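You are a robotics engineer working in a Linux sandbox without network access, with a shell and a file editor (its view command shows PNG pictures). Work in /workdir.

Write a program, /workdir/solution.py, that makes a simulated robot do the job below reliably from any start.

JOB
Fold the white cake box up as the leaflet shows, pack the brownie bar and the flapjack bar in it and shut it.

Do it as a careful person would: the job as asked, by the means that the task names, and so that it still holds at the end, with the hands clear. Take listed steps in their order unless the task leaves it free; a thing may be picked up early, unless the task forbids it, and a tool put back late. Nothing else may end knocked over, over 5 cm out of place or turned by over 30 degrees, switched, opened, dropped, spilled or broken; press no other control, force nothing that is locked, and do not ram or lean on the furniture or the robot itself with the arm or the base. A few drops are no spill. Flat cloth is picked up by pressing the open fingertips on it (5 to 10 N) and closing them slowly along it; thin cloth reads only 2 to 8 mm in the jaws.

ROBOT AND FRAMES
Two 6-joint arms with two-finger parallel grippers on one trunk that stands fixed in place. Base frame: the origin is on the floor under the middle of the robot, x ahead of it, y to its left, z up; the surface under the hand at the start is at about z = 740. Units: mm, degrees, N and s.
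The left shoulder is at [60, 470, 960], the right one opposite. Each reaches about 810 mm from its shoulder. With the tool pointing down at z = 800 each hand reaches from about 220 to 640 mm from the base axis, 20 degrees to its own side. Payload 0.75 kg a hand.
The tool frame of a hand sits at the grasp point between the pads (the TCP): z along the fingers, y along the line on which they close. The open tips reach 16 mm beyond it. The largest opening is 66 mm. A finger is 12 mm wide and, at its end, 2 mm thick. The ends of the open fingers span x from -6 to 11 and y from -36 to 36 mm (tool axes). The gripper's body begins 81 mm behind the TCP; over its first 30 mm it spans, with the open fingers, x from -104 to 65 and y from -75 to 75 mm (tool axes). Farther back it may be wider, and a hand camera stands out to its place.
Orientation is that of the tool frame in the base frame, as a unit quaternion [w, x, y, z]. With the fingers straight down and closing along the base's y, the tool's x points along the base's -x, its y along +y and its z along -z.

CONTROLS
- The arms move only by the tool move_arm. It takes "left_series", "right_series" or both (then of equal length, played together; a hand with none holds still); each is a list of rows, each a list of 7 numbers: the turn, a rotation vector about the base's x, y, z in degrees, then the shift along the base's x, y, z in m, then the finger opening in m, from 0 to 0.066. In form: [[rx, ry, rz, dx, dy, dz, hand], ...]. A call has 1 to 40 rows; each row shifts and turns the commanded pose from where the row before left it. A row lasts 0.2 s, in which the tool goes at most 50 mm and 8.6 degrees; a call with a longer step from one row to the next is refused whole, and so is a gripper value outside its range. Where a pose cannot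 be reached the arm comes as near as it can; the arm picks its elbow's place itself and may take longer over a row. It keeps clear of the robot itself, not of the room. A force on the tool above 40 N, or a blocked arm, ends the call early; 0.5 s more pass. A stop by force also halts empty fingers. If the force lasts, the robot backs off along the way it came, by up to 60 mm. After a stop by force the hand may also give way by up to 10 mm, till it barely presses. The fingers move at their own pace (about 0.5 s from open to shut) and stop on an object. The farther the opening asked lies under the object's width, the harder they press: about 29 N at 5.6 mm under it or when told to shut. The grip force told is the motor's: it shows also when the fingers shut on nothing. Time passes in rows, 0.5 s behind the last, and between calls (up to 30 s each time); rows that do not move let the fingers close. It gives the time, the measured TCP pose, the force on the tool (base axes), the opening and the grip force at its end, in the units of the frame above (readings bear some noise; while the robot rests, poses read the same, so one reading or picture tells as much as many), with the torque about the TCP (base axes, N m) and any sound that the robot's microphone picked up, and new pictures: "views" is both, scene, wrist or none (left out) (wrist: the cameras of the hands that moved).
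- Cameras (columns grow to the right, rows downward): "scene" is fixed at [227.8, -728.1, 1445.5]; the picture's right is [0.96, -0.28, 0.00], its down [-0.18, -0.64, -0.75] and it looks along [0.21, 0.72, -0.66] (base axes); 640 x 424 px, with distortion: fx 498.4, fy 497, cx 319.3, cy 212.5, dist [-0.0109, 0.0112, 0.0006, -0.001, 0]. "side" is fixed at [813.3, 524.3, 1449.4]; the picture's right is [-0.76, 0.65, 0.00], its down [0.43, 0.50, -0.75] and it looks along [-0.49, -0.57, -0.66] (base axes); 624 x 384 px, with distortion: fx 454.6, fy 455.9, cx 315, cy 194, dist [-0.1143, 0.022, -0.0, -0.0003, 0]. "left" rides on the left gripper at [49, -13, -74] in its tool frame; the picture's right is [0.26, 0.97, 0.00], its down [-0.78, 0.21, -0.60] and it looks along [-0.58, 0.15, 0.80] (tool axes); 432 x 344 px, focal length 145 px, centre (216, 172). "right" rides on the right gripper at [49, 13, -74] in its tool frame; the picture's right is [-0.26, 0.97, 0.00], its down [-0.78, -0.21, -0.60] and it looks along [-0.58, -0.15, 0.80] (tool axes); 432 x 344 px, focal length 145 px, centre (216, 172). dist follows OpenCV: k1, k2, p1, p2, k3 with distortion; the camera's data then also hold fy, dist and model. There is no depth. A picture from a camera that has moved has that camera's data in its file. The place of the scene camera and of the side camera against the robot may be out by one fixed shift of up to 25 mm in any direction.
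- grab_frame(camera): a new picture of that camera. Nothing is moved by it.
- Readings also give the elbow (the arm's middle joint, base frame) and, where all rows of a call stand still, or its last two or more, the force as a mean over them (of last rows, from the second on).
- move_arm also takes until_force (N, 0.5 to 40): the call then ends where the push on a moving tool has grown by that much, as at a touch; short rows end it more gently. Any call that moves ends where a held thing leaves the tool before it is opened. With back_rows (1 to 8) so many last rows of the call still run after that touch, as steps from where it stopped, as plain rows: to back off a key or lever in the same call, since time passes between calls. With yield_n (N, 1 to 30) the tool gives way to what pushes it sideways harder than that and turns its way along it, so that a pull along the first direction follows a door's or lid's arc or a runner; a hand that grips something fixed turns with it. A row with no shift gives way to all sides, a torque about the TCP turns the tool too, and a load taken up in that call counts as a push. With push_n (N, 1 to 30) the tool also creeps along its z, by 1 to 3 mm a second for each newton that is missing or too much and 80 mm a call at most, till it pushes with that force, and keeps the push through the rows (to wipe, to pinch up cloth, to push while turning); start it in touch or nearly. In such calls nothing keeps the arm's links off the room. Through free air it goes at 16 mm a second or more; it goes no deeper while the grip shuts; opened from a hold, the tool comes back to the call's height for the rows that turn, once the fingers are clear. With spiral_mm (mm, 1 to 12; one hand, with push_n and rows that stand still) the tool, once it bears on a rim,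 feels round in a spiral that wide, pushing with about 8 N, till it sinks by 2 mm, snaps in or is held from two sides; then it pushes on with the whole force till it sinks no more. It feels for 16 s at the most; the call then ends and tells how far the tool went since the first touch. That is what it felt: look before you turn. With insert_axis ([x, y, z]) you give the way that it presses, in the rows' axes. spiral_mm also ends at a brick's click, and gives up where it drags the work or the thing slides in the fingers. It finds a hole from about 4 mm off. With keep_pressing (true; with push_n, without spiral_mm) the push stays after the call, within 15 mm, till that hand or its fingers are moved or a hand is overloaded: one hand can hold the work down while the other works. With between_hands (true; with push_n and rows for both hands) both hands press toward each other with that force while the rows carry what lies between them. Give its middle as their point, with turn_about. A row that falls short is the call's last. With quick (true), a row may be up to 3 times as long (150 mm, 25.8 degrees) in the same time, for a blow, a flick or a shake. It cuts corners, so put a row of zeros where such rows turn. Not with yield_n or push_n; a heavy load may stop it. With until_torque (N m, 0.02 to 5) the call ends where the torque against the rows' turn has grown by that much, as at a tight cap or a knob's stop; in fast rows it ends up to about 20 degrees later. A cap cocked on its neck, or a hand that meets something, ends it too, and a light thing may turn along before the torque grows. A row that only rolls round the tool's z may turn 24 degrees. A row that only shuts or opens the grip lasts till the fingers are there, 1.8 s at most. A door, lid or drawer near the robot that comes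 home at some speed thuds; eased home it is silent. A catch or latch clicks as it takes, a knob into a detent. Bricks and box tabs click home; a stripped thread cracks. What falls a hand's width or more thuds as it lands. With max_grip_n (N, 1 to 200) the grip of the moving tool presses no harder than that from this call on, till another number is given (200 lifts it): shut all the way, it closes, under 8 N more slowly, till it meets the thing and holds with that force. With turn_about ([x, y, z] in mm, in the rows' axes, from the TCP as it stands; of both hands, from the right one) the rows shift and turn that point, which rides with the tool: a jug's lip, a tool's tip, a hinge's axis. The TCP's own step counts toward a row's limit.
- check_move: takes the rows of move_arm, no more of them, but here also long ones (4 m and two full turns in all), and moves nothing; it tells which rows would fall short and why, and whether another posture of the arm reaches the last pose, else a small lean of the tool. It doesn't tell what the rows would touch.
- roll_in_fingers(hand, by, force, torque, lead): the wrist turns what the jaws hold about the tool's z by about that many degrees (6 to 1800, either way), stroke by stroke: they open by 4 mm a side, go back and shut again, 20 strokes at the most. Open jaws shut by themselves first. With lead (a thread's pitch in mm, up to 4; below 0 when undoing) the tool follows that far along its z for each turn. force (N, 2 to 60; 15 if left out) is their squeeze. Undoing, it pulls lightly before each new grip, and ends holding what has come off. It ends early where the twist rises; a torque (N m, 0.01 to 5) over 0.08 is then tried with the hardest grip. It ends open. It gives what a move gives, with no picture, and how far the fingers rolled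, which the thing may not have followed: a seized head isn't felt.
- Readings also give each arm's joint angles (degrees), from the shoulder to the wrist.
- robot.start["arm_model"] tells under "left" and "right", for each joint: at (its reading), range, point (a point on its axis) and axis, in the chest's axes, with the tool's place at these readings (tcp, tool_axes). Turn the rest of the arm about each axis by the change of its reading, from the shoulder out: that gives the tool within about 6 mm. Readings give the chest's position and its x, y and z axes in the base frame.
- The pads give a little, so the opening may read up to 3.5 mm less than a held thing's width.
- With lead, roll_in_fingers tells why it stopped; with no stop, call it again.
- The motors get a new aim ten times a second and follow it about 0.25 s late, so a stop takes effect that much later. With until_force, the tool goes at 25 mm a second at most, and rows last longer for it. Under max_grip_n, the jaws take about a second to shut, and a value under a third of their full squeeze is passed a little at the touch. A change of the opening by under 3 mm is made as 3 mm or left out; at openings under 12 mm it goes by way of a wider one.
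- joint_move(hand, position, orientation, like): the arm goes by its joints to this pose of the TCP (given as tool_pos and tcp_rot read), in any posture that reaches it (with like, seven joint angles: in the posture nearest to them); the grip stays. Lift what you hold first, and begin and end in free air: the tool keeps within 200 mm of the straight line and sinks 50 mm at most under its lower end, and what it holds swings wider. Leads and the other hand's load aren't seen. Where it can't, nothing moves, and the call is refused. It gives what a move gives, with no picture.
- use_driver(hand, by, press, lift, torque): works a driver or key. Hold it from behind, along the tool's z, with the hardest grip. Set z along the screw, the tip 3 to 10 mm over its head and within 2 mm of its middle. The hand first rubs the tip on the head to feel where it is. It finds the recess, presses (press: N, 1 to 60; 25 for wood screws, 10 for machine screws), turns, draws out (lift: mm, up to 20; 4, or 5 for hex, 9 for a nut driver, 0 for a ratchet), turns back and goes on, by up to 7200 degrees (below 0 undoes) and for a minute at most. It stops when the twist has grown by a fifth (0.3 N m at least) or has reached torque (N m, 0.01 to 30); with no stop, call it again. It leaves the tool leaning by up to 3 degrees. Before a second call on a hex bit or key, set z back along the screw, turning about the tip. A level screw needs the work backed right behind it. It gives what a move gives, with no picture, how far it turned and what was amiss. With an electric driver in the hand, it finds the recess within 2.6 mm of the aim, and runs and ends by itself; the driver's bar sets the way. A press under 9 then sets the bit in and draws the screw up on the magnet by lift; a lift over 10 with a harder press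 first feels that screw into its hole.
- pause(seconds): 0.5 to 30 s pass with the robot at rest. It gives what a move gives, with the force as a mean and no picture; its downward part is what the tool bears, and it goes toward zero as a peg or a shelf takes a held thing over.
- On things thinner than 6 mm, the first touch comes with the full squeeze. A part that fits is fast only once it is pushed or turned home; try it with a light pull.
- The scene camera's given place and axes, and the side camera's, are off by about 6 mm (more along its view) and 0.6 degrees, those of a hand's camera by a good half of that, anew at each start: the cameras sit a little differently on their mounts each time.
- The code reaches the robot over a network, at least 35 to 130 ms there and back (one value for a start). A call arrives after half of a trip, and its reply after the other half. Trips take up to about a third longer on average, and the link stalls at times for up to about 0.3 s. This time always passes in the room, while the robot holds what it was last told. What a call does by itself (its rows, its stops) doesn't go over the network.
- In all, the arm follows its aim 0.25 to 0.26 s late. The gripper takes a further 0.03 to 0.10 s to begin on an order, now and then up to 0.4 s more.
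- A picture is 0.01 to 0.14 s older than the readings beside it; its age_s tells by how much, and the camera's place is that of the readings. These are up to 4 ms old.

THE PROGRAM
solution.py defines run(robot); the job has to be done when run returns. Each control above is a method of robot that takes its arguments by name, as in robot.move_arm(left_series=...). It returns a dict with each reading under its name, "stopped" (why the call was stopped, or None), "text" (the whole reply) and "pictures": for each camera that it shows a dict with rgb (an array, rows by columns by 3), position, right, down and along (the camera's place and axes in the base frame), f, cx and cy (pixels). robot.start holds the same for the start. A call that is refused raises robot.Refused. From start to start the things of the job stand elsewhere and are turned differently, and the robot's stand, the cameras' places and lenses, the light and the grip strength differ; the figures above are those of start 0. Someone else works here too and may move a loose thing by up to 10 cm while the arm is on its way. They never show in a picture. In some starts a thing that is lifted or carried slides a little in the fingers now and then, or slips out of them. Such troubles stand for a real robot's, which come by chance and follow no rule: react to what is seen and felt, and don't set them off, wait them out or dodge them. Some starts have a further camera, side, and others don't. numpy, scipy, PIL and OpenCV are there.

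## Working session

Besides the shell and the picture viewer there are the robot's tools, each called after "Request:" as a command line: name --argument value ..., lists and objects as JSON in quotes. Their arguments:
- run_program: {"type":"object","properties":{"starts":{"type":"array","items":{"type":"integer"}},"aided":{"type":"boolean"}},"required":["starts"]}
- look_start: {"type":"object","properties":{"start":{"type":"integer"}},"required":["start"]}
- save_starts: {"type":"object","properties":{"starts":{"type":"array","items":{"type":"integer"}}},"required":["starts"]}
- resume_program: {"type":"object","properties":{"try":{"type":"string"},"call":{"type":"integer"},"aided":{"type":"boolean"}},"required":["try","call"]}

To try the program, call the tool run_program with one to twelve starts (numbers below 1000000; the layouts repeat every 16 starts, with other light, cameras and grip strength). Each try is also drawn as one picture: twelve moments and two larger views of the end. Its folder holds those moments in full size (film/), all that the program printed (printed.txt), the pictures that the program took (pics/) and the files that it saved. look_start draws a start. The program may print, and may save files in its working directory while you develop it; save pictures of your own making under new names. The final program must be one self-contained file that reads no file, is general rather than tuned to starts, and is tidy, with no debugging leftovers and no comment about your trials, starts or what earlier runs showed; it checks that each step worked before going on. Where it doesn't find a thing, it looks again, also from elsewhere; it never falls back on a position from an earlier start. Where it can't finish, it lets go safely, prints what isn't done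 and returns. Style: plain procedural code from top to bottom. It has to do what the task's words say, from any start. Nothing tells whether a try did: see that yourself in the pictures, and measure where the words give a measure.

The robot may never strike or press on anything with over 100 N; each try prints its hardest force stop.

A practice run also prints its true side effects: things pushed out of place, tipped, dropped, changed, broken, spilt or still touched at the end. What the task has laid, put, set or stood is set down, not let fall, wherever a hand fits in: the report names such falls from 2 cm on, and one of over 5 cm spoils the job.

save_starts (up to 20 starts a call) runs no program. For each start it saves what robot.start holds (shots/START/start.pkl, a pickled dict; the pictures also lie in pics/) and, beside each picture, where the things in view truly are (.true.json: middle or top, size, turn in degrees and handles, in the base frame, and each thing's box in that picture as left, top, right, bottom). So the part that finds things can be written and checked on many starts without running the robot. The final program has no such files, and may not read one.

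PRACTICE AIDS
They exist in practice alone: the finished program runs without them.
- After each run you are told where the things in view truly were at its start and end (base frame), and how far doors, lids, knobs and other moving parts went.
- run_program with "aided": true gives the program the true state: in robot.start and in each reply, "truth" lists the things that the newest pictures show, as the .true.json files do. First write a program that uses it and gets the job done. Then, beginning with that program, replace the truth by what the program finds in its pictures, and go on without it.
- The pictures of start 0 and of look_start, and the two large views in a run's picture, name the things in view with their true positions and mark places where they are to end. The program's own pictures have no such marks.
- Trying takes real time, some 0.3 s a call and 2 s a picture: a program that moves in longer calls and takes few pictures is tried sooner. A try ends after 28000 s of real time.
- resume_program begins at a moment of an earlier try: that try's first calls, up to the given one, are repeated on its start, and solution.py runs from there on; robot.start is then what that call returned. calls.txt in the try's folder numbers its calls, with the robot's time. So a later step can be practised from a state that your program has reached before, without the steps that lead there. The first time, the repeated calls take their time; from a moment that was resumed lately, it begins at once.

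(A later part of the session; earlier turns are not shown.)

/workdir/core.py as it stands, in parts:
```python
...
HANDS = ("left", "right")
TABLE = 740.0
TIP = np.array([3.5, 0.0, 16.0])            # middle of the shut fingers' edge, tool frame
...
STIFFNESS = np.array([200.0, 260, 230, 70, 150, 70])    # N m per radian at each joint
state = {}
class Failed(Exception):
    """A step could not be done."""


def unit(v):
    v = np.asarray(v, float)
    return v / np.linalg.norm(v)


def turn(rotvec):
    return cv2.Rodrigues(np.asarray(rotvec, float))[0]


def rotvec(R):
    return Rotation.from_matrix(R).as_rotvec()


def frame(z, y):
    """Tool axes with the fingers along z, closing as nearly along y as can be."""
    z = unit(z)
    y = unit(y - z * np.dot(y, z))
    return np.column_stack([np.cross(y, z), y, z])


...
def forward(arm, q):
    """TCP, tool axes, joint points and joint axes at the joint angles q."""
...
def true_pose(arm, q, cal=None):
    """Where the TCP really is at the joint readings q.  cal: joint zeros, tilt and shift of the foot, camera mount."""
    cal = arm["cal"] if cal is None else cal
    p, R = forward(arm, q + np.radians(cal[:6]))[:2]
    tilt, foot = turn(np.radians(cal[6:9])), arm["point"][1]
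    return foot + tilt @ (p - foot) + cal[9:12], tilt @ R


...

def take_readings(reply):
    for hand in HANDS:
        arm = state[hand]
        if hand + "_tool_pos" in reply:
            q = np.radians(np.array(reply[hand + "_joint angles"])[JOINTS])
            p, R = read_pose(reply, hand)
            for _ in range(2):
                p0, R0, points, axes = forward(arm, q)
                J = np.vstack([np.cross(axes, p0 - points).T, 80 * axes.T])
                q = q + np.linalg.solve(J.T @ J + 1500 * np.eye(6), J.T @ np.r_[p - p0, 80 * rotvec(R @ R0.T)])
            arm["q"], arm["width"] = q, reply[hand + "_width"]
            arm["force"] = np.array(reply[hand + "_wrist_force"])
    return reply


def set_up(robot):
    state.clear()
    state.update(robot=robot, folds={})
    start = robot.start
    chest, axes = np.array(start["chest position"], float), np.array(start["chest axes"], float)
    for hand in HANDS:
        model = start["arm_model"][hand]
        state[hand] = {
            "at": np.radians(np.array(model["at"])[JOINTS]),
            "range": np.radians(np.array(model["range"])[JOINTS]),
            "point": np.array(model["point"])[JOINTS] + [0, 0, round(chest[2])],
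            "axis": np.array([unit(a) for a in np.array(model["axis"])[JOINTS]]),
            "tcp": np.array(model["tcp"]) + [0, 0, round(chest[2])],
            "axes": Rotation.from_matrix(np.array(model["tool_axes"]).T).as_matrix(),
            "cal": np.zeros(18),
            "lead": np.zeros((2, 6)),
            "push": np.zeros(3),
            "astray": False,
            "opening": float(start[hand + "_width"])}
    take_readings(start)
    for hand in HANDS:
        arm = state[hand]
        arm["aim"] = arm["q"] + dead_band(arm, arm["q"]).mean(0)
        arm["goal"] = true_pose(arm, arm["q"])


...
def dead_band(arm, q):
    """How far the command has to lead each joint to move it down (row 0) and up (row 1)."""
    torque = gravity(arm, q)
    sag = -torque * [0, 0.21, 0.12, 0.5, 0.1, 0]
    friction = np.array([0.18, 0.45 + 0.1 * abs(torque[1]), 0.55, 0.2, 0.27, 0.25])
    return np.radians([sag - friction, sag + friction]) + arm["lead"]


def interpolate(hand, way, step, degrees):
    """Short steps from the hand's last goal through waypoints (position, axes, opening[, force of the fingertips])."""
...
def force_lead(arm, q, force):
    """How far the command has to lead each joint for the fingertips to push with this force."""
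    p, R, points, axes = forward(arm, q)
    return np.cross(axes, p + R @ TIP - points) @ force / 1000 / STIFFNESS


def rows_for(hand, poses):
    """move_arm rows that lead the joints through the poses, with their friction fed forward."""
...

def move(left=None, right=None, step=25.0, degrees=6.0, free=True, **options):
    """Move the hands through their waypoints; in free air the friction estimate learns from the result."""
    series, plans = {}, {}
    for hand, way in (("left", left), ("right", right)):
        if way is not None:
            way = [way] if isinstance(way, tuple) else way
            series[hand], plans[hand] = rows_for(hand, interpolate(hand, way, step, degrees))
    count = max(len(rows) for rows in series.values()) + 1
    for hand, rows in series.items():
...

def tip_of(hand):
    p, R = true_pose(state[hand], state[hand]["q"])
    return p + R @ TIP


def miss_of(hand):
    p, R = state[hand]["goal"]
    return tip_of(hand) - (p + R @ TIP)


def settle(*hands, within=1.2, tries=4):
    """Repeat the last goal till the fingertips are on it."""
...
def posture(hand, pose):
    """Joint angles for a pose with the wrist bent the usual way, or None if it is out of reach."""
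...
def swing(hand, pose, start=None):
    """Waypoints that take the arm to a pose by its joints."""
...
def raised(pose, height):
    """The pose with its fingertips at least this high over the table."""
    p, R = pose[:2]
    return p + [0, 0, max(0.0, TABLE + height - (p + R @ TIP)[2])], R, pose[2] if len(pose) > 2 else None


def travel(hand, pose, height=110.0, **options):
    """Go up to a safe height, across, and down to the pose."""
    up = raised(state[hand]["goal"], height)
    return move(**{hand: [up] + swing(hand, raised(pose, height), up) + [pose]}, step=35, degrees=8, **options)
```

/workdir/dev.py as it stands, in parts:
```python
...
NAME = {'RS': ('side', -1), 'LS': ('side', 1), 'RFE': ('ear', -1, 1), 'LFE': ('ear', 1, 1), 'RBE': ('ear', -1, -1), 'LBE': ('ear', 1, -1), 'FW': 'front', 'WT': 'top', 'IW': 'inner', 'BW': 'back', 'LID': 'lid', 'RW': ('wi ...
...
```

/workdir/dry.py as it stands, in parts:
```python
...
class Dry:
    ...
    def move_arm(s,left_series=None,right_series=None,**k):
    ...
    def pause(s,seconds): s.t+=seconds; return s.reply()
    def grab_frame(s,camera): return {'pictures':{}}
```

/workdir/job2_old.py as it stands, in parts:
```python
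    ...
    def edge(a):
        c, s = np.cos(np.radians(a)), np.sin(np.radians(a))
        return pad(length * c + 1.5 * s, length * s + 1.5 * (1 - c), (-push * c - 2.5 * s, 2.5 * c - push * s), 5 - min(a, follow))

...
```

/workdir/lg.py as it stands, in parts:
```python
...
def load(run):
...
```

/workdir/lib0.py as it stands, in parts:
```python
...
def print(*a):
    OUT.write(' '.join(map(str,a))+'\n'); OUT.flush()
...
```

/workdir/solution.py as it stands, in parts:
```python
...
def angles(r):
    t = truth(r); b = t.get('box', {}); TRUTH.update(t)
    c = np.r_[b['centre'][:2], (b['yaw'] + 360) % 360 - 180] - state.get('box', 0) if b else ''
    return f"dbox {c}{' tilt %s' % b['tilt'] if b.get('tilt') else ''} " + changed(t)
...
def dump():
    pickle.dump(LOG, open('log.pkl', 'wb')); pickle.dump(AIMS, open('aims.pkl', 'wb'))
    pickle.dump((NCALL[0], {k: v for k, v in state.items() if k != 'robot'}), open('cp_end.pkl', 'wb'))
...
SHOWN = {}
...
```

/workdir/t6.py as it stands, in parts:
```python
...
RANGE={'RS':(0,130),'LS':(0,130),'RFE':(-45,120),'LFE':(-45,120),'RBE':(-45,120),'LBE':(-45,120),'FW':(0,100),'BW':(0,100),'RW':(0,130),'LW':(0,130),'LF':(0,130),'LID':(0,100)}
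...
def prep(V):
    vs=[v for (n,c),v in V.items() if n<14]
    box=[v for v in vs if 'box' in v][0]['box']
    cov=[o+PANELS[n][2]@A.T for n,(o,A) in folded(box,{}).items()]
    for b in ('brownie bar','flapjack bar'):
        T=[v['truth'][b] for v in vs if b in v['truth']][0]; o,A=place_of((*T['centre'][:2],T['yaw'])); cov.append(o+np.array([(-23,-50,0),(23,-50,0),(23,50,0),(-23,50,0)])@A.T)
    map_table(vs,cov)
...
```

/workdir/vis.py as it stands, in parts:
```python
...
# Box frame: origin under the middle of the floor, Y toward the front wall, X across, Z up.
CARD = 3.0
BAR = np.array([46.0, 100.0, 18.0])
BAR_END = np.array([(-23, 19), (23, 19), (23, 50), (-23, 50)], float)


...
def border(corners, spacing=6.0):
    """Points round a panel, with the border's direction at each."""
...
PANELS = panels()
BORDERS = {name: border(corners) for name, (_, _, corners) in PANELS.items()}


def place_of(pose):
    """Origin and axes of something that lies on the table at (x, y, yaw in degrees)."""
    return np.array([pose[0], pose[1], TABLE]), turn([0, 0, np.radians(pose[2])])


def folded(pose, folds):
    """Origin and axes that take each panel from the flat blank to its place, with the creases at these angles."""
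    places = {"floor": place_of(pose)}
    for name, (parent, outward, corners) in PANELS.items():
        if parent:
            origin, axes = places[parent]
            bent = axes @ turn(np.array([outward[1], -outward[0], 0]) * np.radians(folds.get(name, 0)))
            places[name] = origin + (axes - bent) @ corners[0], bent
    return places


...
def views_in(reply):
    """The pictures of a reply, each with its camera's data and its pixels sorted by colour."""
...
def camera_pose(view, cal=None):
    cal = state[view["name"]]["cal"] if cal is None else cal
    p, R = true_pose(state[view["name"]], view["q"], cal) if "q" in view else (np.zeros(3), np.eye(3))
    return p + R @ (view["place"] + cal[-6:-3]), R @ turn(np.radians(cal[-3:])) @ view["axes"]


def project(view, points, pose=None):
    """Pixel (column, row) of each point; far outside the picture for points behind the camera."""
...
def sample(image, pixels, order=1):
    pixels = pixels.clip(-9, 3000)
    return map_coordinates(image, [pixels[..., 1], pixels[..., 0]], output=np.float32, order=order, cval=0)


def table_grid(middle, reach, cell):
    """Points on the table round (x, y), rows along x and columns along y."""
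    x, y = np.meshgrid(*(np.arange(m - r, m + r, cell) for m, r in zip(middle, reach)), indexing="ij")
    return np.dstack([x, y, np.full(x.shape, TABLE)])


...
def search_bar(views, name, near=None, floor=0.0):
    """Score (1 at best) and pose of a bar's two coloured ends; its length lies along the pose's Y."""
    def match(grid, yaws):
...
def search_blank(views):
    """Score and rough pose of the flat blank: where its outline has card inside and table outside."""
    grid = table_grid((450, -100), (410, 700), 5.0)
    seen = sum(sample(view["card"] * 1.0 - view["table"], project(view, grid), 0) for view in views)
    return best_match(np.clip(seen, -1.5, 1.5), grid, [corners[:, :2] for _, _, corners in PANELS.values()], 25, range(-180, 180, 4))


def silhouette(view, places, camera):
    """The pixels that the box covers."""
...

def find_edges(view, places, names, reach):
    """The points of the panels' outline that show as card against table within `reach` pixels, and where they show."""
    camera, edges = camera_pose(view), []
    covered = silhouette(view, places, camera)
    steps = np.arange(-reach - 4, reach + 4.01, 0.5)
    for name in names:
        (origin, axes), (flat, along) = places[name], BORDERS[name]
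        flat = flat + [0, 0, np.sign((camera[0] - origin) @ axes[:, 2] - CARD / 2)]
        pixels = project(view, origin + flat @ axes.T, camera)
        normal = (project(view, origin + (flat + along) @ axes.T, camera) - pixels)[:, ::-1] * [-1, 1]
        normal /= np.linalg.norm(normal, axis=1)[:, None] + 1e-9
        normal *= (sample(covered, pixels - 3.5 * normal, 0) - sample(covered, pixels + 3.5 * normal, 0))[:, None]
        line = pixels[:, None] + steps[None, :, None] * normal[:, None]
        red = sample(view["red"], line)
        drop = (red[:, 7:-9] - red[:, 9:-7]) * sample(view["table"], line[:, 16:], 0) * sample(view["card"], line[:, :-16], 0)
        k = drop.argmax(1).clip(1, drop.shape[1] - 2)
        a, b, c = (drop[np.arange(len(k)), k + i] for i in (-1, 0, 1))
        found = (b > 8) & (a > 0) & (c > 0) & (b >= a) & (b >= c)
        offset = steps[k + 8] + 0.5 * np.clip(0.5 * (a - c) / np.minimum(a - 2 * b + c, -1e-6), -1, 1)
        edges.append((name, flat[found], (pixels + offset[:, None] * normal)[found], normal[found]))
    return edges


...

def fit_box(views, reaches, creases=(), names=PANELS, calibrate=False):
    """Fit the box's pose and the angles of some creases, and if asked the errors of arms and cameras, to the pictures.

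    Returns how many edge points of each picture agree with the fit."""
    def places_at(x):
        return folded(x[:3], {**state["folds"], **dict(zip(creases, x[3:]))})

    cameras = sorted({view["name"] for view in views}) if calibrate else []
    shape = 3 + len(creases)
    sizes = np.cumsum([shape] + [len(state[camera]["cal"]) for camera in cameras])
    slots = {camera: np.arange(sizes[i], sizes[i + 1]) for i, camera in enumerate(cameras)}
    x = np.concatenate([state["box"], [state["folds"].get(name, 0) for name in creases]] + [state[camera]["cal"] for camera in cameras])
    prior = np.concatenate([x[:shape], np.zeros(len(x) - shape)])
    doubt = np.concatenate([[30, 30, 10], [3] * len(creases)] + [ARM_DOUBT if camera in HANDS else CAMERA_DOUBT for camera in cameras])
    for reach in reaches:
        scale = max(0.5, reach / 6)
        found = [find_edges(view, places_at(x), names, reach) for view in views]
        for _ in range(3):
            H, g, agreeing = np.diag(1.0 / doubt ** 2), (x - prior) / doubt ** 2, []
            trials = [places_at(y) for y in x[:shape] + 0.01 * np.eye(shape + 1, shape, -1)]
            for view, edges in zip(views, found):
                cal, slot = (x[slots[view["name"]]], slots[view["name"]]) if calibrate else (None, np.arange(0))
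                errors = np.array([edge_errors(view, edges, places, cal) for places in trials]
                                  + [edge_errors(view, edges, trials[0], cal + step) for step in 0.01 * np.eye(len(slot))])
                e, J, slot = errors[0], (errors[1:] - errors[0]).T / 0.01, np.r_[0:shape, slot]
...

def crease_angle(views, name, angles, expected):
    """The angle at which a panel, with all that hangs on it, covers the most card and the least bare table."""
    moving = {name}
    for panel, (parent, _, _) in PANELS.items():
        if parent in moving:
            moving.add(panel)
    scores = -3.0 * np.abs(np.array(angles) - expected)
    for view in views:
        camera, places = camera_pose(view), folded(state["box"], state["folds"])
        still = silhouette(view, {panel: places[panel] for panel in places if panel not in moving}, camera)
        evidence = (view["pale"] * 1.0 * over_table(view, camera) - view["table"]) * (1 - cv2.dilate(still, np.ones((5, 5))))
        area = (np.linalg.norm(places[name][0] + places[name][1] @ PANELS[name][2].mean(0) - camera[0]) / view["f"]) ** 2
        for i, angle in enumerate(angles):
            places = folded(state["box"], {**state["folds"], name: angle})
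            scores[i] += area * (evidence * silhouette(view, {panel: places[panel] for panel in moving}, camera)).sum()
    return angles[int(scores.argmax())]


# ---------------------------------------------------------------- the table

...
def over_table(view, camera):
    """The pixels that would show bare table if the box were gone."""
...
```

View /workdir/v/a.png

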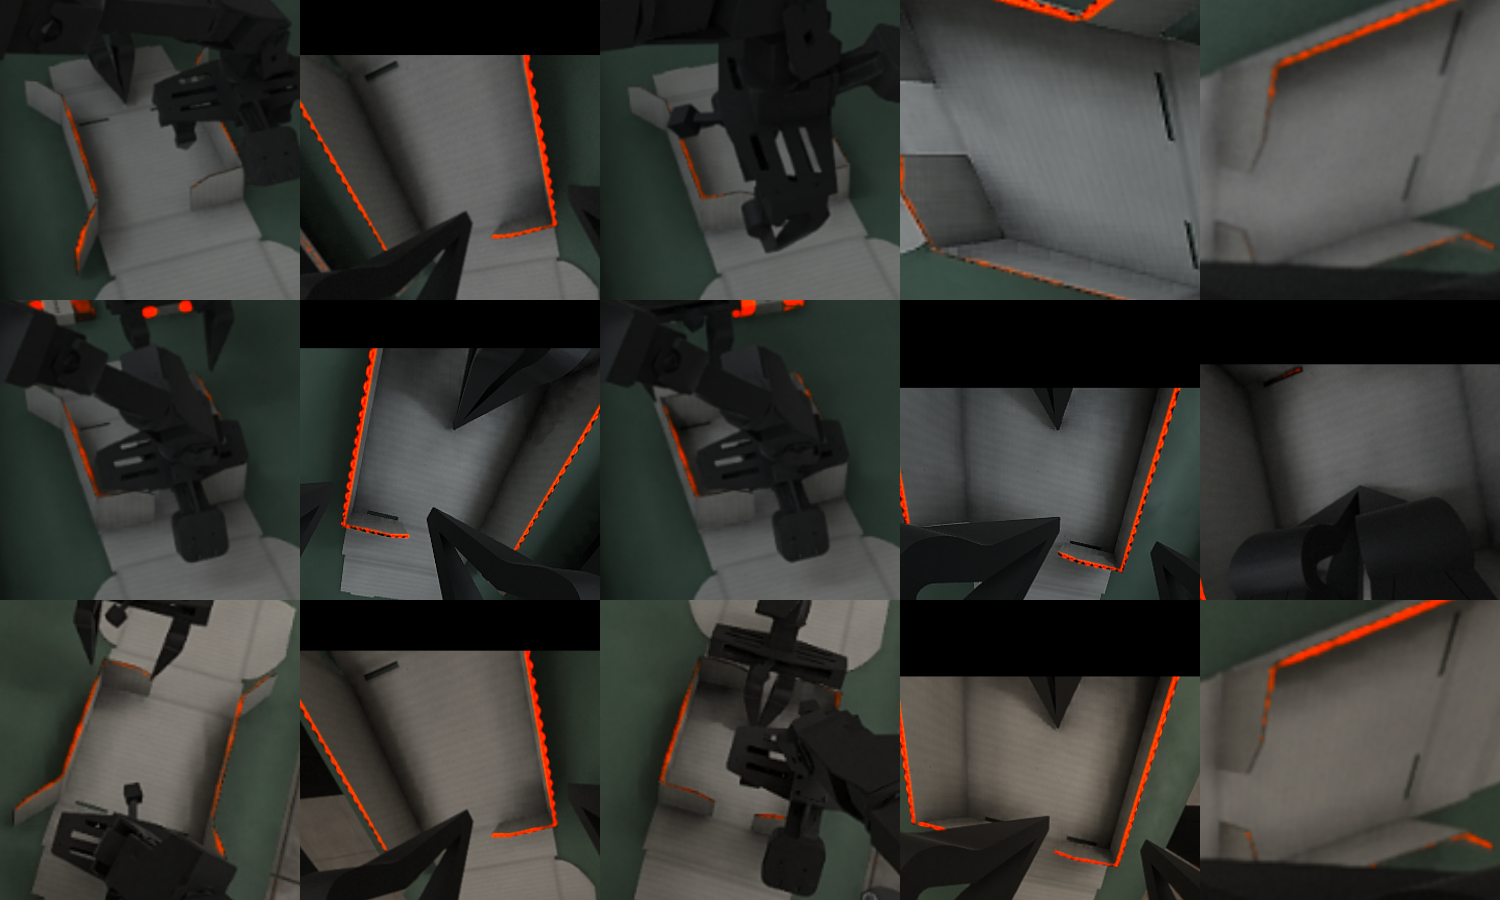

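```bash
cd /workdir; python3 - <<'E'
s=open('vis.py').read()
a=s.index('def crease_angle'); b=s.index('# ---------------------------------------------------------------- the table')
s=s[:a]+'''def cut_distance(view):
    """For each pixel, how far it is from one that shows the card's thin brown cut edge."""
    rgb = cv2.GaussianBlur(view["rgb"], (0, 0), 0.7)
    rgb /= np.median(rgb[view["card"]], 0) if view["card"].any() else 255
    brown = cv2.morphologyEx(np.maximum(rgb[..., 0] - rgb[..., 2], 0), cv2.MORPH_TOPHAT, np.ones((9, 9)))
    return cv2.distanceTransform((brown < 0.06).astype(np.uint8), cv2.DIST_L2, 3)


def crease_angle(views, name, angles):
    """The angle at which a panel, with all that hangs on it, best fits the card, its cut edges and the bare table."""
    moving = {name}
    for panel, (parent, _, _) in PANELS.items():
        if parent in moving:
            moving.add(panel)
    trials = [folded(state["box"], {**state["folds"], name: angle}) for angle in angles]
    scores = np.zeros((2,len(angles)))
    for view in views:
        camera, cut = camera_pose(view), cut_distance(view)
        still = silhouette(view, {panel: trials[0][panel] for panel in PANELS if panel not in moving}, camera)
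        evidence = (view["pale"] * 1.0 * over_table(view, camera) - view["table"]) * (1 - cv2.dilate(still, np.ones((5, 5))))
        origin, axes = trials[0][name]
        pixel = np.linalg.norm(origin + axes @ PANELS[name][2].mean(0) - camera[0]) / view["f"]
        near_cut = np.exp(-(cut / (1 + 2.5 / pixel)) ** 2)
        for i, places in enumerate(trials):
            scores[0,i] += pixel ** 2 * (evidence * silhouette(view, {panel: places[panel] for panel in moving}, camera)).sum()
            for panel in moving:
                (origin, axes), (points, along) = places[panel], BORDERS[panel]
                outward = np.cross(along, [0, 0, 1]) @ axes.T * WINDING[panel]
                points = origin + points @ axes.T
                facing = ((camera[0] - points) * outward).sum(1) > 0
                scores[1,i] += 100 * sample(near_cut, project(view, points[facing], camera)).sum()
    return scores


'''+s[b:]
s=s.replace('''BORDERS = {name: border(corners) for name, (_, _, corners) in PANELS.items()}
''','''BORDERS = {name: border(corners) for name, (_, _, corners) in PANELS.items()}
WINDING = {name: np.sign(np.cross(corners, np.roll(corners, -1, 0))[:, 2].sum()) for name, (_, _, corners) in PANELS.items()}
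''')
open('vis.py','w').write(s)
E
cat > t9.py <<'E'
exec(open('t6.py').read().split("if __name__")[0])
import re
for run in sys.argv[1:]:
    V=load(run); prep(V); ang={s:0 for s in NAME}; txt=open(f'runs/{run}/out.txt').read(); out=[]
    marks={int(n):(t,l) for n,t,l in re.findall(r'#(\d+) (off|free|later|up) (.*)',txt)}; last=dict(ang); prev=dict(ang)
    for n in sorted({n for n,c in V}):
        vs=[V[n,c] for c in ('scene','left','right') if (n,c) in V]
        for v in vs: ang.update(v['ang'])
        if n in marks and len(vs)>1:
            ch=[s for s in RANGE if abs(ang[s]-prev[s])>5 and not (s[1:] in('FE','BE') and ang[s]<0)]; prev=dict(ang)
            state['folds']={NAME[s]:a for s,a in ang.items()}; state['box']=vs[0]['est'].copy(); fit_box(vs,(8,4,3))
            for s in ch:
                A=np.arange(*RANGE[s],4); S=crease_angle(vs,NAME[s],A); t=S.sum(0); k=t.argmax(); far=np.abs(A-A[k])>20
                out.append(f"{s} {ang[s]:.0f}>{A[k]}({A[S[0].argmax()]},{A[S[1].argmax()]} m{(t[k]-t[far].max())/100:.0f})")
    print(run,' | '.join(out))
E
time python3 t9.py 060_start0 060_start2 062_start5
```

```text
060_start0 RS 17>16(16,0 m45) | LS 17>20(20,96 m20) | RS 92>92(92,92 m45) | LS 94>92(92,92 m45) | LBE 88>79(19,79 m2) | RBE 89>91(75,91 m5) | LFE 89>91(71,91 m2) | RFE 91>91(71,91 m5) | FW 24>24(24,24 m166) | FW 85>84(84,84 m215) | FW 46>60(48,60 m64) | FW 90>96(88,96 m20) | RW 10>12(12,0 m18) | LW 18>20(20,0 m13) | LF 9>8(8,0 m21) | BW 19>20(20,12 m819) | LID 13>12(12,4 m392) | BW 65>64(64,72 m404) | BW 90>92(92,96 m1202) | BW 2>0(0,84 m992) | LID 0>0(0,96 m493) | RW 94>96(92,96 m14) | LW 101>100(100,100 m16) | LF 70>68(72,68 m26) | BW 56>56(56,80 m68) | LID 8>8(8,44 m15) | BW 90>88(88,44 m269) | LID 23>20(20,96 m35) | BW 41>40(40,76 m23) | LID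 9>92(8,80 m6) | BW 90>92(92,44 m173) | LID 20>20(20,96 m19)
060_start2 RS 17>16(16,88 m46) | LS 17>16(16,100 m28) | RS 92>92(92,92 m46) | LS 94>92(96,92 m67) | LBE 89>75(7,75 m1) | RBE 85>87(71,87 m5) | LFE 90>91(7,91 m2) | RFE 88>87(59,87 m8)
062_start5 RS 18>16(16,0 m49) | LS 18>24(24,76 m25) | RS 94>96(96,96 m36) | LS 94>92(92,92 m40) | LBE 89>79(19,79 m2) | RBE 86>87(75,87 m5) | LFE 90>75(47,75 m1) | RFE 88>87(71,87 m5) | FW 21>20(20,20 m173) | FW 82>80(80,80 m221) | FW 44>44(44,60 m50) | FW 90>88(88,96 m57) | RW 18>12(12,0 m18) | LW 20>16(16,0 m8) | LF 20>16(16,0 m23) | BW 17>16(16,12 m793) | LID 14>12(12,8 m357) | BW 62>64(64,92 m347) | BW 90>92(92,96 m1015) | BW 1>0(0,0 m987) | LID 0>0(0,0 m454) | RW 96>100(92,100 m13) | LW 100>100(100,100 m13) | LF 69>68(68,68 m26) | BW 54>48(48,64 m66) | LID 9>4(4,96 m21) | BW 90>92(92,96 m98) | LID 22>24(24,36 m33) | LID 8>96(88,96 m27) | LID 22>24(24,96 m29)
real	0m18.683s
user	0m16.254s
sys	0m2.292s
```

```bash
cd /workdir; cat dry.py; python3 - <<'E'
import pickle
L=pickle.load(open('runs/060_start0/log.pkl','rb'))
for n,r,q,b in L:
    if n==261: print([k for k in r]); print({k:r[k] for k in r if k not in('pictures','truth','text') and 'left' not in k and 'right' not in k}); print(r['text'][:1500])
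E
grep -h -E "STOP|TEXT" runs/06*/out.txt | cut -c1-170 | sort | uniq -c | sort -rn | head -30; ls runs/063_start4; cat runs/063_start4/printed.txt | tail -5
```

```text
# offline kinematic stand-in for the robot, with a rough clearance model
import pickle,sys,numpy as np
def hand_balls(p,R,w):
    B=[]
    for s in(-1,1):
        for z,r in((13,3),(5,6),(-8,9),(-25,13),(-45,17),(-68,21)): B.append((3,s*(w/2+r),z,r))
    for y in range(-60,61,20): B.append((0,y,-97,20))
    for y in(-14,14): B+=[(50,y,-84,19),(30,y,-100,16),(-92,y,-115,22),(-60,y,-115,16)]
    for z in(-125,-160,-200): B.append((0,0,z,36))
    B=np.array(B,float); return p+B[:,:3]@R.T,B[:,3]
def balls(g,hand,q=None,w=None):
    arm=g['state'][hand]; q=arm['q'] if q is None else q; p,R=g['true_pose'](arm,q); P=g['forward'](arm,q)[2]
    c,r=hand_balls(p,R,arm['opening'] if w is None else w); t=np.linspace(0,1,7)[:,None]
    return np.vstack([c,P[2]+t*(P[4]-P[2])]),np.r_[r,np.full(7,36.)]
def gap(a,b): return (np.linalg.norm(a[0][:,None]-b[0][None],axis=2)-a[1][:,None]-b[1][None]).min()
def room(b):
    c,r=b; body=np.arange(len(r))>=12
    plate=(np.hypot(np.maximum(c[:,0]-190,0),np.maximum(c[:,2]-835,0))-r).min()
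    leaf=(np.maximum((545-c[:,0])*.81+(c[:,2]-740)*.59,c[:,2]-1005)-r).min()
    return plate,leaf,(c[body,2]-740-r[body]).min()
class Dry:
    class Refused(Exception): pass
    def __init__(s,g,st=10):
        s.g=g; s.start=pickle.load(open(f'/workdir/shots/{st}/start.pkl','rb')); s.q=None; s.t=0; s.reset(); s.extra=None
    def reset(s): s.worst=np.full(5,999.); s.q5=999; s.q6=0; s.q3=999; s.q4=0; s.F=0; s.Fv=0
    def report(s,tag):
        print(f'{tag:28s} t={s.t:.0f} hands {s.worst[0]:.0f} plate {s.worst[1]:.0f} leaf {s.worst[2]:.0f} table {s.worst[3]:.0f} extra {s.worst[4]:.0f} q3>{s.q3:.0f} |q4|<{s.q4:.0f} q5>{s.q5:.0f} |q6|<{s.q6:.0f} F {s.F:.0f} {s.Fv}'); s.reset()
    def move_arm(s,left_series=None,right_series=None,**k):
        g=s.g; S=g['state']
        if s.q is None: s.q={h:S[h]['aim'].copy() for h in g['HANDS']}; s.w={h:66. for h in g['HANDS']}
        ser={h:v for h,v in(('left',left_series),('right',right_series)) if v}; n=len(list(ser.values())[0]); s.t+=n*.2+.6; assert n<=40
        cmd={h:g['forward'](S[h],s.q[h])[:2] for h in ser}
        for i in range(n):
            for h,rows in ser.items():
                r=np.array(rows[i]); assert np.linalg.norm(r[:3])<=8.6 and np.linalg.norm(r[3:6])<=.05
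                q0=s.q[h].copy(); cmd[h]=(cmd[h][0]+r[3:6]*1000,g['turn'](np.radians(r[:3]))@cmd[h][1]); s.q[h],e=g['inverse'](S[h],*cmd[h],s.q[h]); s.w[h]=r[6]*1000
                p,R,P,A=g['forward'](S[h],s.q[h]); J=np.vstack([np.cross(A,p-P).T/1000,A.T]); tq=g['gravity'](S[h],s.q[h])
                F=np.linalg.solve(J.T,-np.sign(s.q[h]-q0)*np.radians([0.18,0.45+0.1*abs(tq[1]),0.55,0.2,0.27,0.25])*g['STIFFNESS'])[:3]
                if p[2]<800 and np.linalg.norm(F)>s.F: s.F=np.linalg.norm(F); s.Fv=F.round()
                if e>1: print("SHORT",h,e)
                d=np.degrees(s.q[h]); s.q5=min(s.q5,d[4]); s.q6=max(s.q6,abs(d[5])); s.q3=min(s.q3,d[2]); s.q4=max(s.q4,abs(d[3]))
            b={h:balls(g,h,s.q[h],s.w[h]) for h in s.q}
            for h in ser: s.worst=np.minimum(s.worst,[gap(b['left'],b['right']),*room(b[h]),s.extra(b[h]) if s.extra else 999])
        return s.reply()
    def reply(s):
        g=s.g; r={'stopped':None,'text':'','pictures':{}}
        for h in s.q:
            p,R=g['forward'](g['state'][h],s.q[h])[:2]; x,y,z,w=g['Rotation'].from_matrix(R).as_quat()
            r.update({h+'_tool_pos':p,h+'_tcp_rot':[w,x,y,z],h+'_joint angles':np.insert(np.degrees(s.q[h]),2,0),h+'_width':s.w[h],h+'_wrist_force':[0,0,0],h+'_grip_force':0})
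        return r
    def pause(s,seconds): s.t+=seconds; return s.reply()
    def grab_frame(s,camera): return {'pictures':{}}
['stopped', 'text', 't', 'left_tool_pos', 'left_tcp_rot', 'left_wrist_force', 'left_ft_torque', 'left_width', 'left_grip_force', 'left_joint angles', 'left_elbow', 'right_tool_pos', 'right_tcp_rot', 'right_wrist_force', 'right_ft_torque', 'right_width', 'right_grip_force', 'right_joint angles', 'right_elbow', "left joints allow a turn about the tool's z of", 'chest position', 'chest axes', 'heard', 'truth', 'pictures']
{'stopped': None, 't': 531.5, 'chest position': [-0.2, -0.1, 959.7], 'chest axes': [[1.0, 0.0, 0.0004], [0.0, 1.0, 0.0001], [-0.0004, -0.0001, 1.0]], 'heard': 'click, click'}
t: 531.5
left_tool_pos: [387.0, 56.3, 757.7]
left_tcp_rot: [0.009, -0.036, 0.999, 0.005]
left_wrist_force: [-0.5, -2.6, 23.5]
left_ft_torque: [0.02, 0.26, 0.0]
left_width: 9.2
left_grip_force: 11.1
left_joint angles: [52.1, 49.8, 0.0, 70.3, -1.2, 59.8, 56.8]
left_elbow: [224.0, 258.9, 1107.9]
right_tool_pos: [387.9, -61.5, 752.4]
right_tcp_rot: [-0.167, 0.619, 0.738, 0.212]
right_wrist_force: [2.1, -0.4, 22.0]
right_ft_torque: [0.26, 0.38, 0.06]
right_width: 0.0
right_grip_force: 20.2
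right_joint angles: [43.2, 41.6, 0.0, 96.2, 50.7, 28.4, 80.5]
right_elbow: [238.1, -303.1, 1145.1]
left joints allow a turn about the tool's z of: [230.0, -110.0]
chest position: [-0.2, -0.1, 959.7]
chest axes: [[1.0, 0.0, 0.0004], [0.0, 1.0, 0.0001], [-0.0004, -0.0001, 1.0]]
heard: click, click
      1   TEXT 273 heard: click, click
      1   TEXT 261 heard: click, click
      1   TEXT 249 heard: click, click
      1   TEXT 244 heard: click, click
      1   STOP 412 stopped in row 2 (right hand): the force on the tool passed its limit at 41 N (the reading
      1   STOP 376 stopped in row 1 (right hand): the force on the tool passed its limit at 40 N (the reading
      1   STOP 365 stopped in row 6 (right hand): the force on the tool passed its limit at 46 N (the reading
      1   STOP 353 stopped in row 3 (right hand): the force on the tool passed its limit at 43 N (the reading
      1   STOP 266 stopped in row 4 (left hand): the force on the tool passed its limit at 47 N (the readings
aims.pkl
calls.txt
cp_end.pkl
cp_front.pkl
film
film.png
log.pkl
out.txt
pics
printed.txt
solution.py
```

```bash
cd /workdir; mkdir -p src; python3 - <<'E'
s=open('core.py').read()
s='''"""Fold the white cake box, pack the brownie bar and the flapjack bar in it, and shut it."""

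import itertools

'''+s
s=s.replace('''    """A step could not be done."""''','''    """A step could not be carried through."""''')
s=s.replace('''def take_readings(reply):
    for hand in HANDS:''','''def take_readings(reply):
    state["clicks"] += str(reply.get("heard")).count("click")
    for hand in HANDS:''')
s=s.replace('''            arm["q"], arm["width"] = q, reply[hand + "_width"]
            arm["force"] = np.array(reply[hand + "_wrist_force"])
''','''            arm["q"], arm["width"] = q, reply[hand + "_width"]
''')
s=s.replace('''state.update(robot=robot, folds={})
    start = robot.start
    chest, axes = np.array(start["chest position"], float), np.array(start["chest axes"], float)
''','''state.update(robot=robot, folds={}, clicks=0, attempt=0, firmness=1.0)
    start = robot.start
    chest = np.array([0, 0, round(start["chest position"][2])])
''').replace('[0, 0, round(chest[2])]','chest')
s=s.replace('@ force / 1000 / STIFFNESS','@ force * state["firmness"] / 1000 / STIFFNESS')
a=s.index('def move(left=None'); b=s.index('def tip_of')
s=s[:a]+'''def send(series, **options):
    """Play rows.  A stop leaves both arms' commands where the arms are; what follows it presses less firmly."""
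    reply = take_readings(state["robot"].move_arm(**{hand + "_series": rows for hand, rows in series.items()}, **options))
    if reply["stopped"]:
        for arm in (state[hand] for hand in HANDS):
            arm.update(aim=arm["q"].copy(), goal=true_pose(arm, arm["q"]), push=np.zeros(3), astray=True,
                       lead=arm["lead"] - arm["lead"].mean(0))
        state["firmness"] = max(0.5, state["firmness"] - 0.15)
        raise Failed(reply["stopped"])
    return reply


def move(left=None, right=None, step=25.0, degrees=6.0, free=True, views=None, **options):
    """Move the hands through their waypoints; in free air the friction estimate learns from the result."""
    series, plans = {}, {}
    for hand, way in (("left", left), ("right", right)):
        if way is not None:
            way = [way] if isinstance(way, tuple) else way
            series[hand], plans[hand] = rows_for(hand, interpolate(hand, way, step, degrees))
    count = max(len(rows) for rows in series.values()) + 1
    for rows in series.values():
        rows += [[0.0] * 6 + [rows[-1][6]]] * (count - len(rows))
    for first in range(0, count, 40):
        if views and first + 40 >= count:
            options["views"] = views
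        reply = send({hand: rows[first:first + 40] for hand, rows in series.items()}, **options)
    for hand, plan in plans.items():
        arm = state[hand]
        arm.update(plan)
        if free and arm["astray"]:
            arm["aim"], arm["astray"] = arm["aim"] + arm["q"] - plan["wanted"], False
        elif free:
            miss = np.clip(plan["wanted"] - arm["q"], -0.03, 0.03)
            arm["lead"] += miss * np.where(plan["way"] == [[-1], [1]], 0.8, 0.4) * (plan["way"] != 0)
    return reply


def bear(hand, force):
    """Let the fingertips, where they now touch, push with this force."""
    arm = state[hand]
    lead = force_lead(arm, arm["q"], force)
    band = dead_band(arm, arm["q"])
    aim = arm["q"] + lead + band.mean(0) + np.clip(lead / 0.003, -1, 1) * (band[1] - band[0]) / 2
    (p0, R0), (p1, R1) = forward(arm, arm["aim"])[:2], forward(arm, aim)[:2]
    row = [*(np.degrees(rotvec(R1 @ R0.T)) / 4).tolist(), *((p1 - p0) / 4000).tolist(), float(arm["opening"]) / 1000]
    send({hand: [row] * 4})
    arm["aim"], arm["goal"], arm["push"] = aim, true_pose(arm, arm["q"]), np.asarray(force, float)


def grip(hand, opening, force=200):
    """Set the opening and the limit of the squeeze; returns the width reached."""
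    state[hand]["opening"] = opening
    return send({hand: [[0.0] * 6 + [opening / 1000]] * 2}, max_grip_n=force)[hand + "_width"]


def dwell(seconds=7.0):
    """Wait; a crease that is kept bent meanwhile sets."""
    take_readings(state["robot"].pause(seconds=seconds))


'''+s[b:]
open('src/1core.py','w').write(s)

s=open('vis.py').read()
a=s.index('def cut_distance')
s=s[:a].replace('''WINDING = {name: np.sign(np.cross(corners, np.roll(corners, -1, 0))[:, 2].sum()) for name, (_, _, corners) in PANELS.items()}
''','')+'''def share_of(views, kind, poses):
    """For each pose of the box, as it is folded now, the share of it that falls on pixels of this kind."""
    points = np.vstack([origin + (0.8 * BORDERS[name][0][::4] + 0.2 * PANELS[name][2].mean(0)) @ axes.T
                        for name, (origin, axes) in folded(BASE, state["folds"]).items()])
    placed = np.array([points @ place_of(pose)[1].T + [*pose[:2], 0] for pose in poses])
    return np.mean([sample(view[kind], project(view, placed), 0).mean(1) for view in views], 0)


def search_box(views):
    """The pose, within a good hand's width of the last, at which the box covers the most card and the least table."""
    pose = state["box"]
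    for steps in ((20, 20, 6), (4, 4, 1.2)):
        poses = pose + np.array(list(itertools.product(range(-7, 8), repeat=3))) * steps
        pose = poses[np.argmax(share_of(views, "pale", poses) - 3 * share_of(views, "table", poses))]
    return pose


def read_creases(views, creases):
    """Set a chain of creases to the angles at which their panels cover the most card and the least bare table."""
    moving = {creases[0]}
    for panel, (parent, _, _) in PANELS.items():
        if parent in moving:
            moving.add(panel)
    options = list(itertools.product(*(range(0, 121, 30 if name in ("top", "inner") else 6) for name in creases)))
    trials = [folded(state["box"], {**state["folds"], **dict(zip(creases, angles))}) for angles in options]
    scores = -3.0 * np.abs(np.array(options) - [state["folds"].get(name, 0) for name in creases]).sum(1)
    for view in views:
        camera = camera_pose(view)
        still = silhouette(view, {panel: trials[0][panel] for panel in PANELS if panel not in moving}, camera)
        evidence = (view["pale"] * over_table(view, camera) - view["table"] * 1.0) * (1 - cv2.dilate(still, np.ones((5, 5))))
        origin, axes = trials[0][creases[0]]
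        pixel = np.linalg.norm(origin + axes @ PANELS[creases[0]][2].mean(0) - camera[0]) / view["f"]
        scores += [pixel ** 2 * (evidence * silhouette(view, {panel: places[panel] for panel in moving}, camera)).sum()
                   for places in trials]
    state["folds"].update(zip(creases, options[scores.argmax()]))


def read_ear(view, name):
    """The angle at which an ear's top edge lies along a thin brown line, as the card's cut edges show; 0 if none does."""
    rgb = cv2.GaussianBlur(view["rgb"], (0, 0), 0.7)
    rgb /= np.median(rgb[view["card"]], 0) if view["card"].any() else 255
    brown = cv2.morphologyEx(np.maximum(rgb[..., 0] - rgb[..., 2], 0), cv2.MORPH_TOPHAT, np.ones((9, 9)))
    near = np.exp(-(cv2.distanceTransform((brown < 0.06).astype(np.uint8), cv2.DIST_L2, 3) / 3) ** 2)
    corners = PANELS[name][2]
    edge = np.vstack([np.linspace(corners[4], corners[3], 9)[2:], np.linspace(corners[3], corners[2], 5)[1:]])
    best = (0.45, 0)
    for angle in range(-45, 121, 5):
        origin, axes = folded(state["box"], {**state["folds"], name: angle})[name]
        for shift in itertools.product(range(-6, 7, 2), range(-6, 7, 2), [0]):
            best = max(best, (sample(near, project(view, origin + shift + edge @ axes.T)).mean(), angle))
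    return best[1]


# ---------------------------------------------------------------- the table

TABLE_GRID = table_grid((450, -50), (400, 750), 5.0)


def map_table(views, covered):
    """Keep how far each point is from the nearest one that isn't bare table; the covered outlines count as bare."""
    votes = sum(sample(view["table"] * 1.0 - view["pale"], project(view, TABLE_GRID), 0) for view in views)
    bare = (votes > 0).astype(np.uint8)
    for outline in covered:
        corners = np.round((outline[:, :2] - TABLE_GRID[0, 0, :2])[:, ::-1] / 5).astype(np.int32)
        cv2.polylines(cv2.fillPoly(bare, [corners], 1), [corners], True, 1, 5)
    bare = cv2.morphologyEx(cv2.morphologyEx(bare, cv2.MORPH_CLOSE, np.ones((5, 5))), cv2.MORPH_OPEN, np.ones((5, 5)))
    state["room"] = 5 * (cv2.distanceTransform(bare, cv2.DIST_L2, 5) - cv2.distanceTransform(1 - bare, cv2.DIST_L2, 5))


def room_at(points):
    """Distance from these points to the end of the bare table, below zero beyond it."""
    return sample(state["room"], (points[..., :2] - TABLE_GRID[0, 0, :2])[..., ::-1] / 5)


def over_table(view, camera):
    """The pixels that would show bare table if the box were gone."""
    rows, columns = np.indices(view["red"].shape)
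    rays = np.dstack([columns - view["cx"], rows - view["cy"], np.full(rows.shape, view["f"])]) @ camera[1].T
    return 1.0 * (room_at(camera[0] + rays * (TABLE - camera[0][2]) / np.minimum(rays[..., 2:], -1e-3)) > 15)
'''
s=s.replace('''CARD = 3.0
''','''CARD = 3.0
BASE = (0.0, 0.0, 0.0)                      # the pose (x, y, yaw) whose frame is the base's, lifted to the table
''')
s=s.replace('''BAR = np.array([46.0, 100.0, 18.0])
''','''BAR = np.array([46.0, 100.0, 18.0])
BAR_OUTLINE = np.array([(-23, -50, 0), (23, -50, 0), (23, 50, 0), (-23, 50, 0)], float)
''')
s=s.replace('''def folded(pose, folds):''','''def to_base(pose, points):
    origin, axes = place_of(pose)
    return origin + np.asarray(points, float) @ axes.T


def from_base(pose, points):
    origin, axes = place_of(pose)
    return (points - origin) @ axes


def folded(pose, folds):''')
s=s.replace('def find_edges(view, places, names, reach):','def find_edges(view, places, reach):').replace('    for name in names:\n        (origin, axes), (flat','    for name in PANELS:\n        (origin, axes), (flat').replace('creases=(), names=PANELS, calibrate','creases=(), calibrate').replace('places_at(x), names, reach','places_at(x), reach')
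open('src/2vis.py','w').write(s)
E
cat > src/3bars.py <<'E'


# ---------------------------------------------------------------- poses and looks

DOWN, ALONG_X, ALONG_Y = np.array([0, 0, -1.0]), np.array([1.0, 0, 0]), np.array([0, 1.0, 0])
BARS = ("brownie", "flapjack")
# Fingertips, finger direction and closing direction of the right hand's calibration poses.
SURVEY = [((330, -180, 90), (0.2, 0.8, -1), (0, 1, 0)), ((420, -220, 130), (-0.5, 0.7, -1), (1, 0, 0)),
          ((400, -80, 100), (0, 0, -1), (1, 0, 0)), ((330, 20, 90), (0.4, -0.2, -1), (1, 1, 0)),
          ((370, -160, 100), (-0.5, -0.5, -1), (-1, 0, 0)), ((420, -80, 160), (-0.5, 0.7, -1), (-1, -1, 0)),
          ((380, 20, 160), (0.6, 0.4, -1), (-1, -1, 0)), ((350, -190, 160), (0.6, -0.6, -1), (-1, -1, 0))]
# For each part of the work: the place of the box at which the arms reach best, and the points of the box frame
# that need bare table under them (the card's corners and the low parts of the hands).
FRONT_END = [(-135, 144), (135, 144), (-79, 202), (79, 202)]
LID_END = [(-135, -144), (-122, -279), (122, -279), (-61, -348), (61, -348)]
WORK = {"sides": ((390, -100), FRONT_END + LID_END + [(170, -55), (175, -222), (165, -305)]),
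        "front": ((390, -20), FRONT_END + LID_END + [(175, 222)]),
        "lid": ((390, 100), LID_END + [(-84, 88), (84, 88), (160, -268), (0, -480)])}


def at(tip, z, y, opening=0.0, finger=0, on=None):
    """A waypoint with the fingertips (or the one on this side of the jaws) at a point of the box frame."""
    origin, axes = place_of(state["box"] if on is None else on)
    R = axes @ frame(z, np.asarray(y, float))
    return origin + axes @ tip - R @ (TIP + [0, finger * opening / 2, 0]), R, opening


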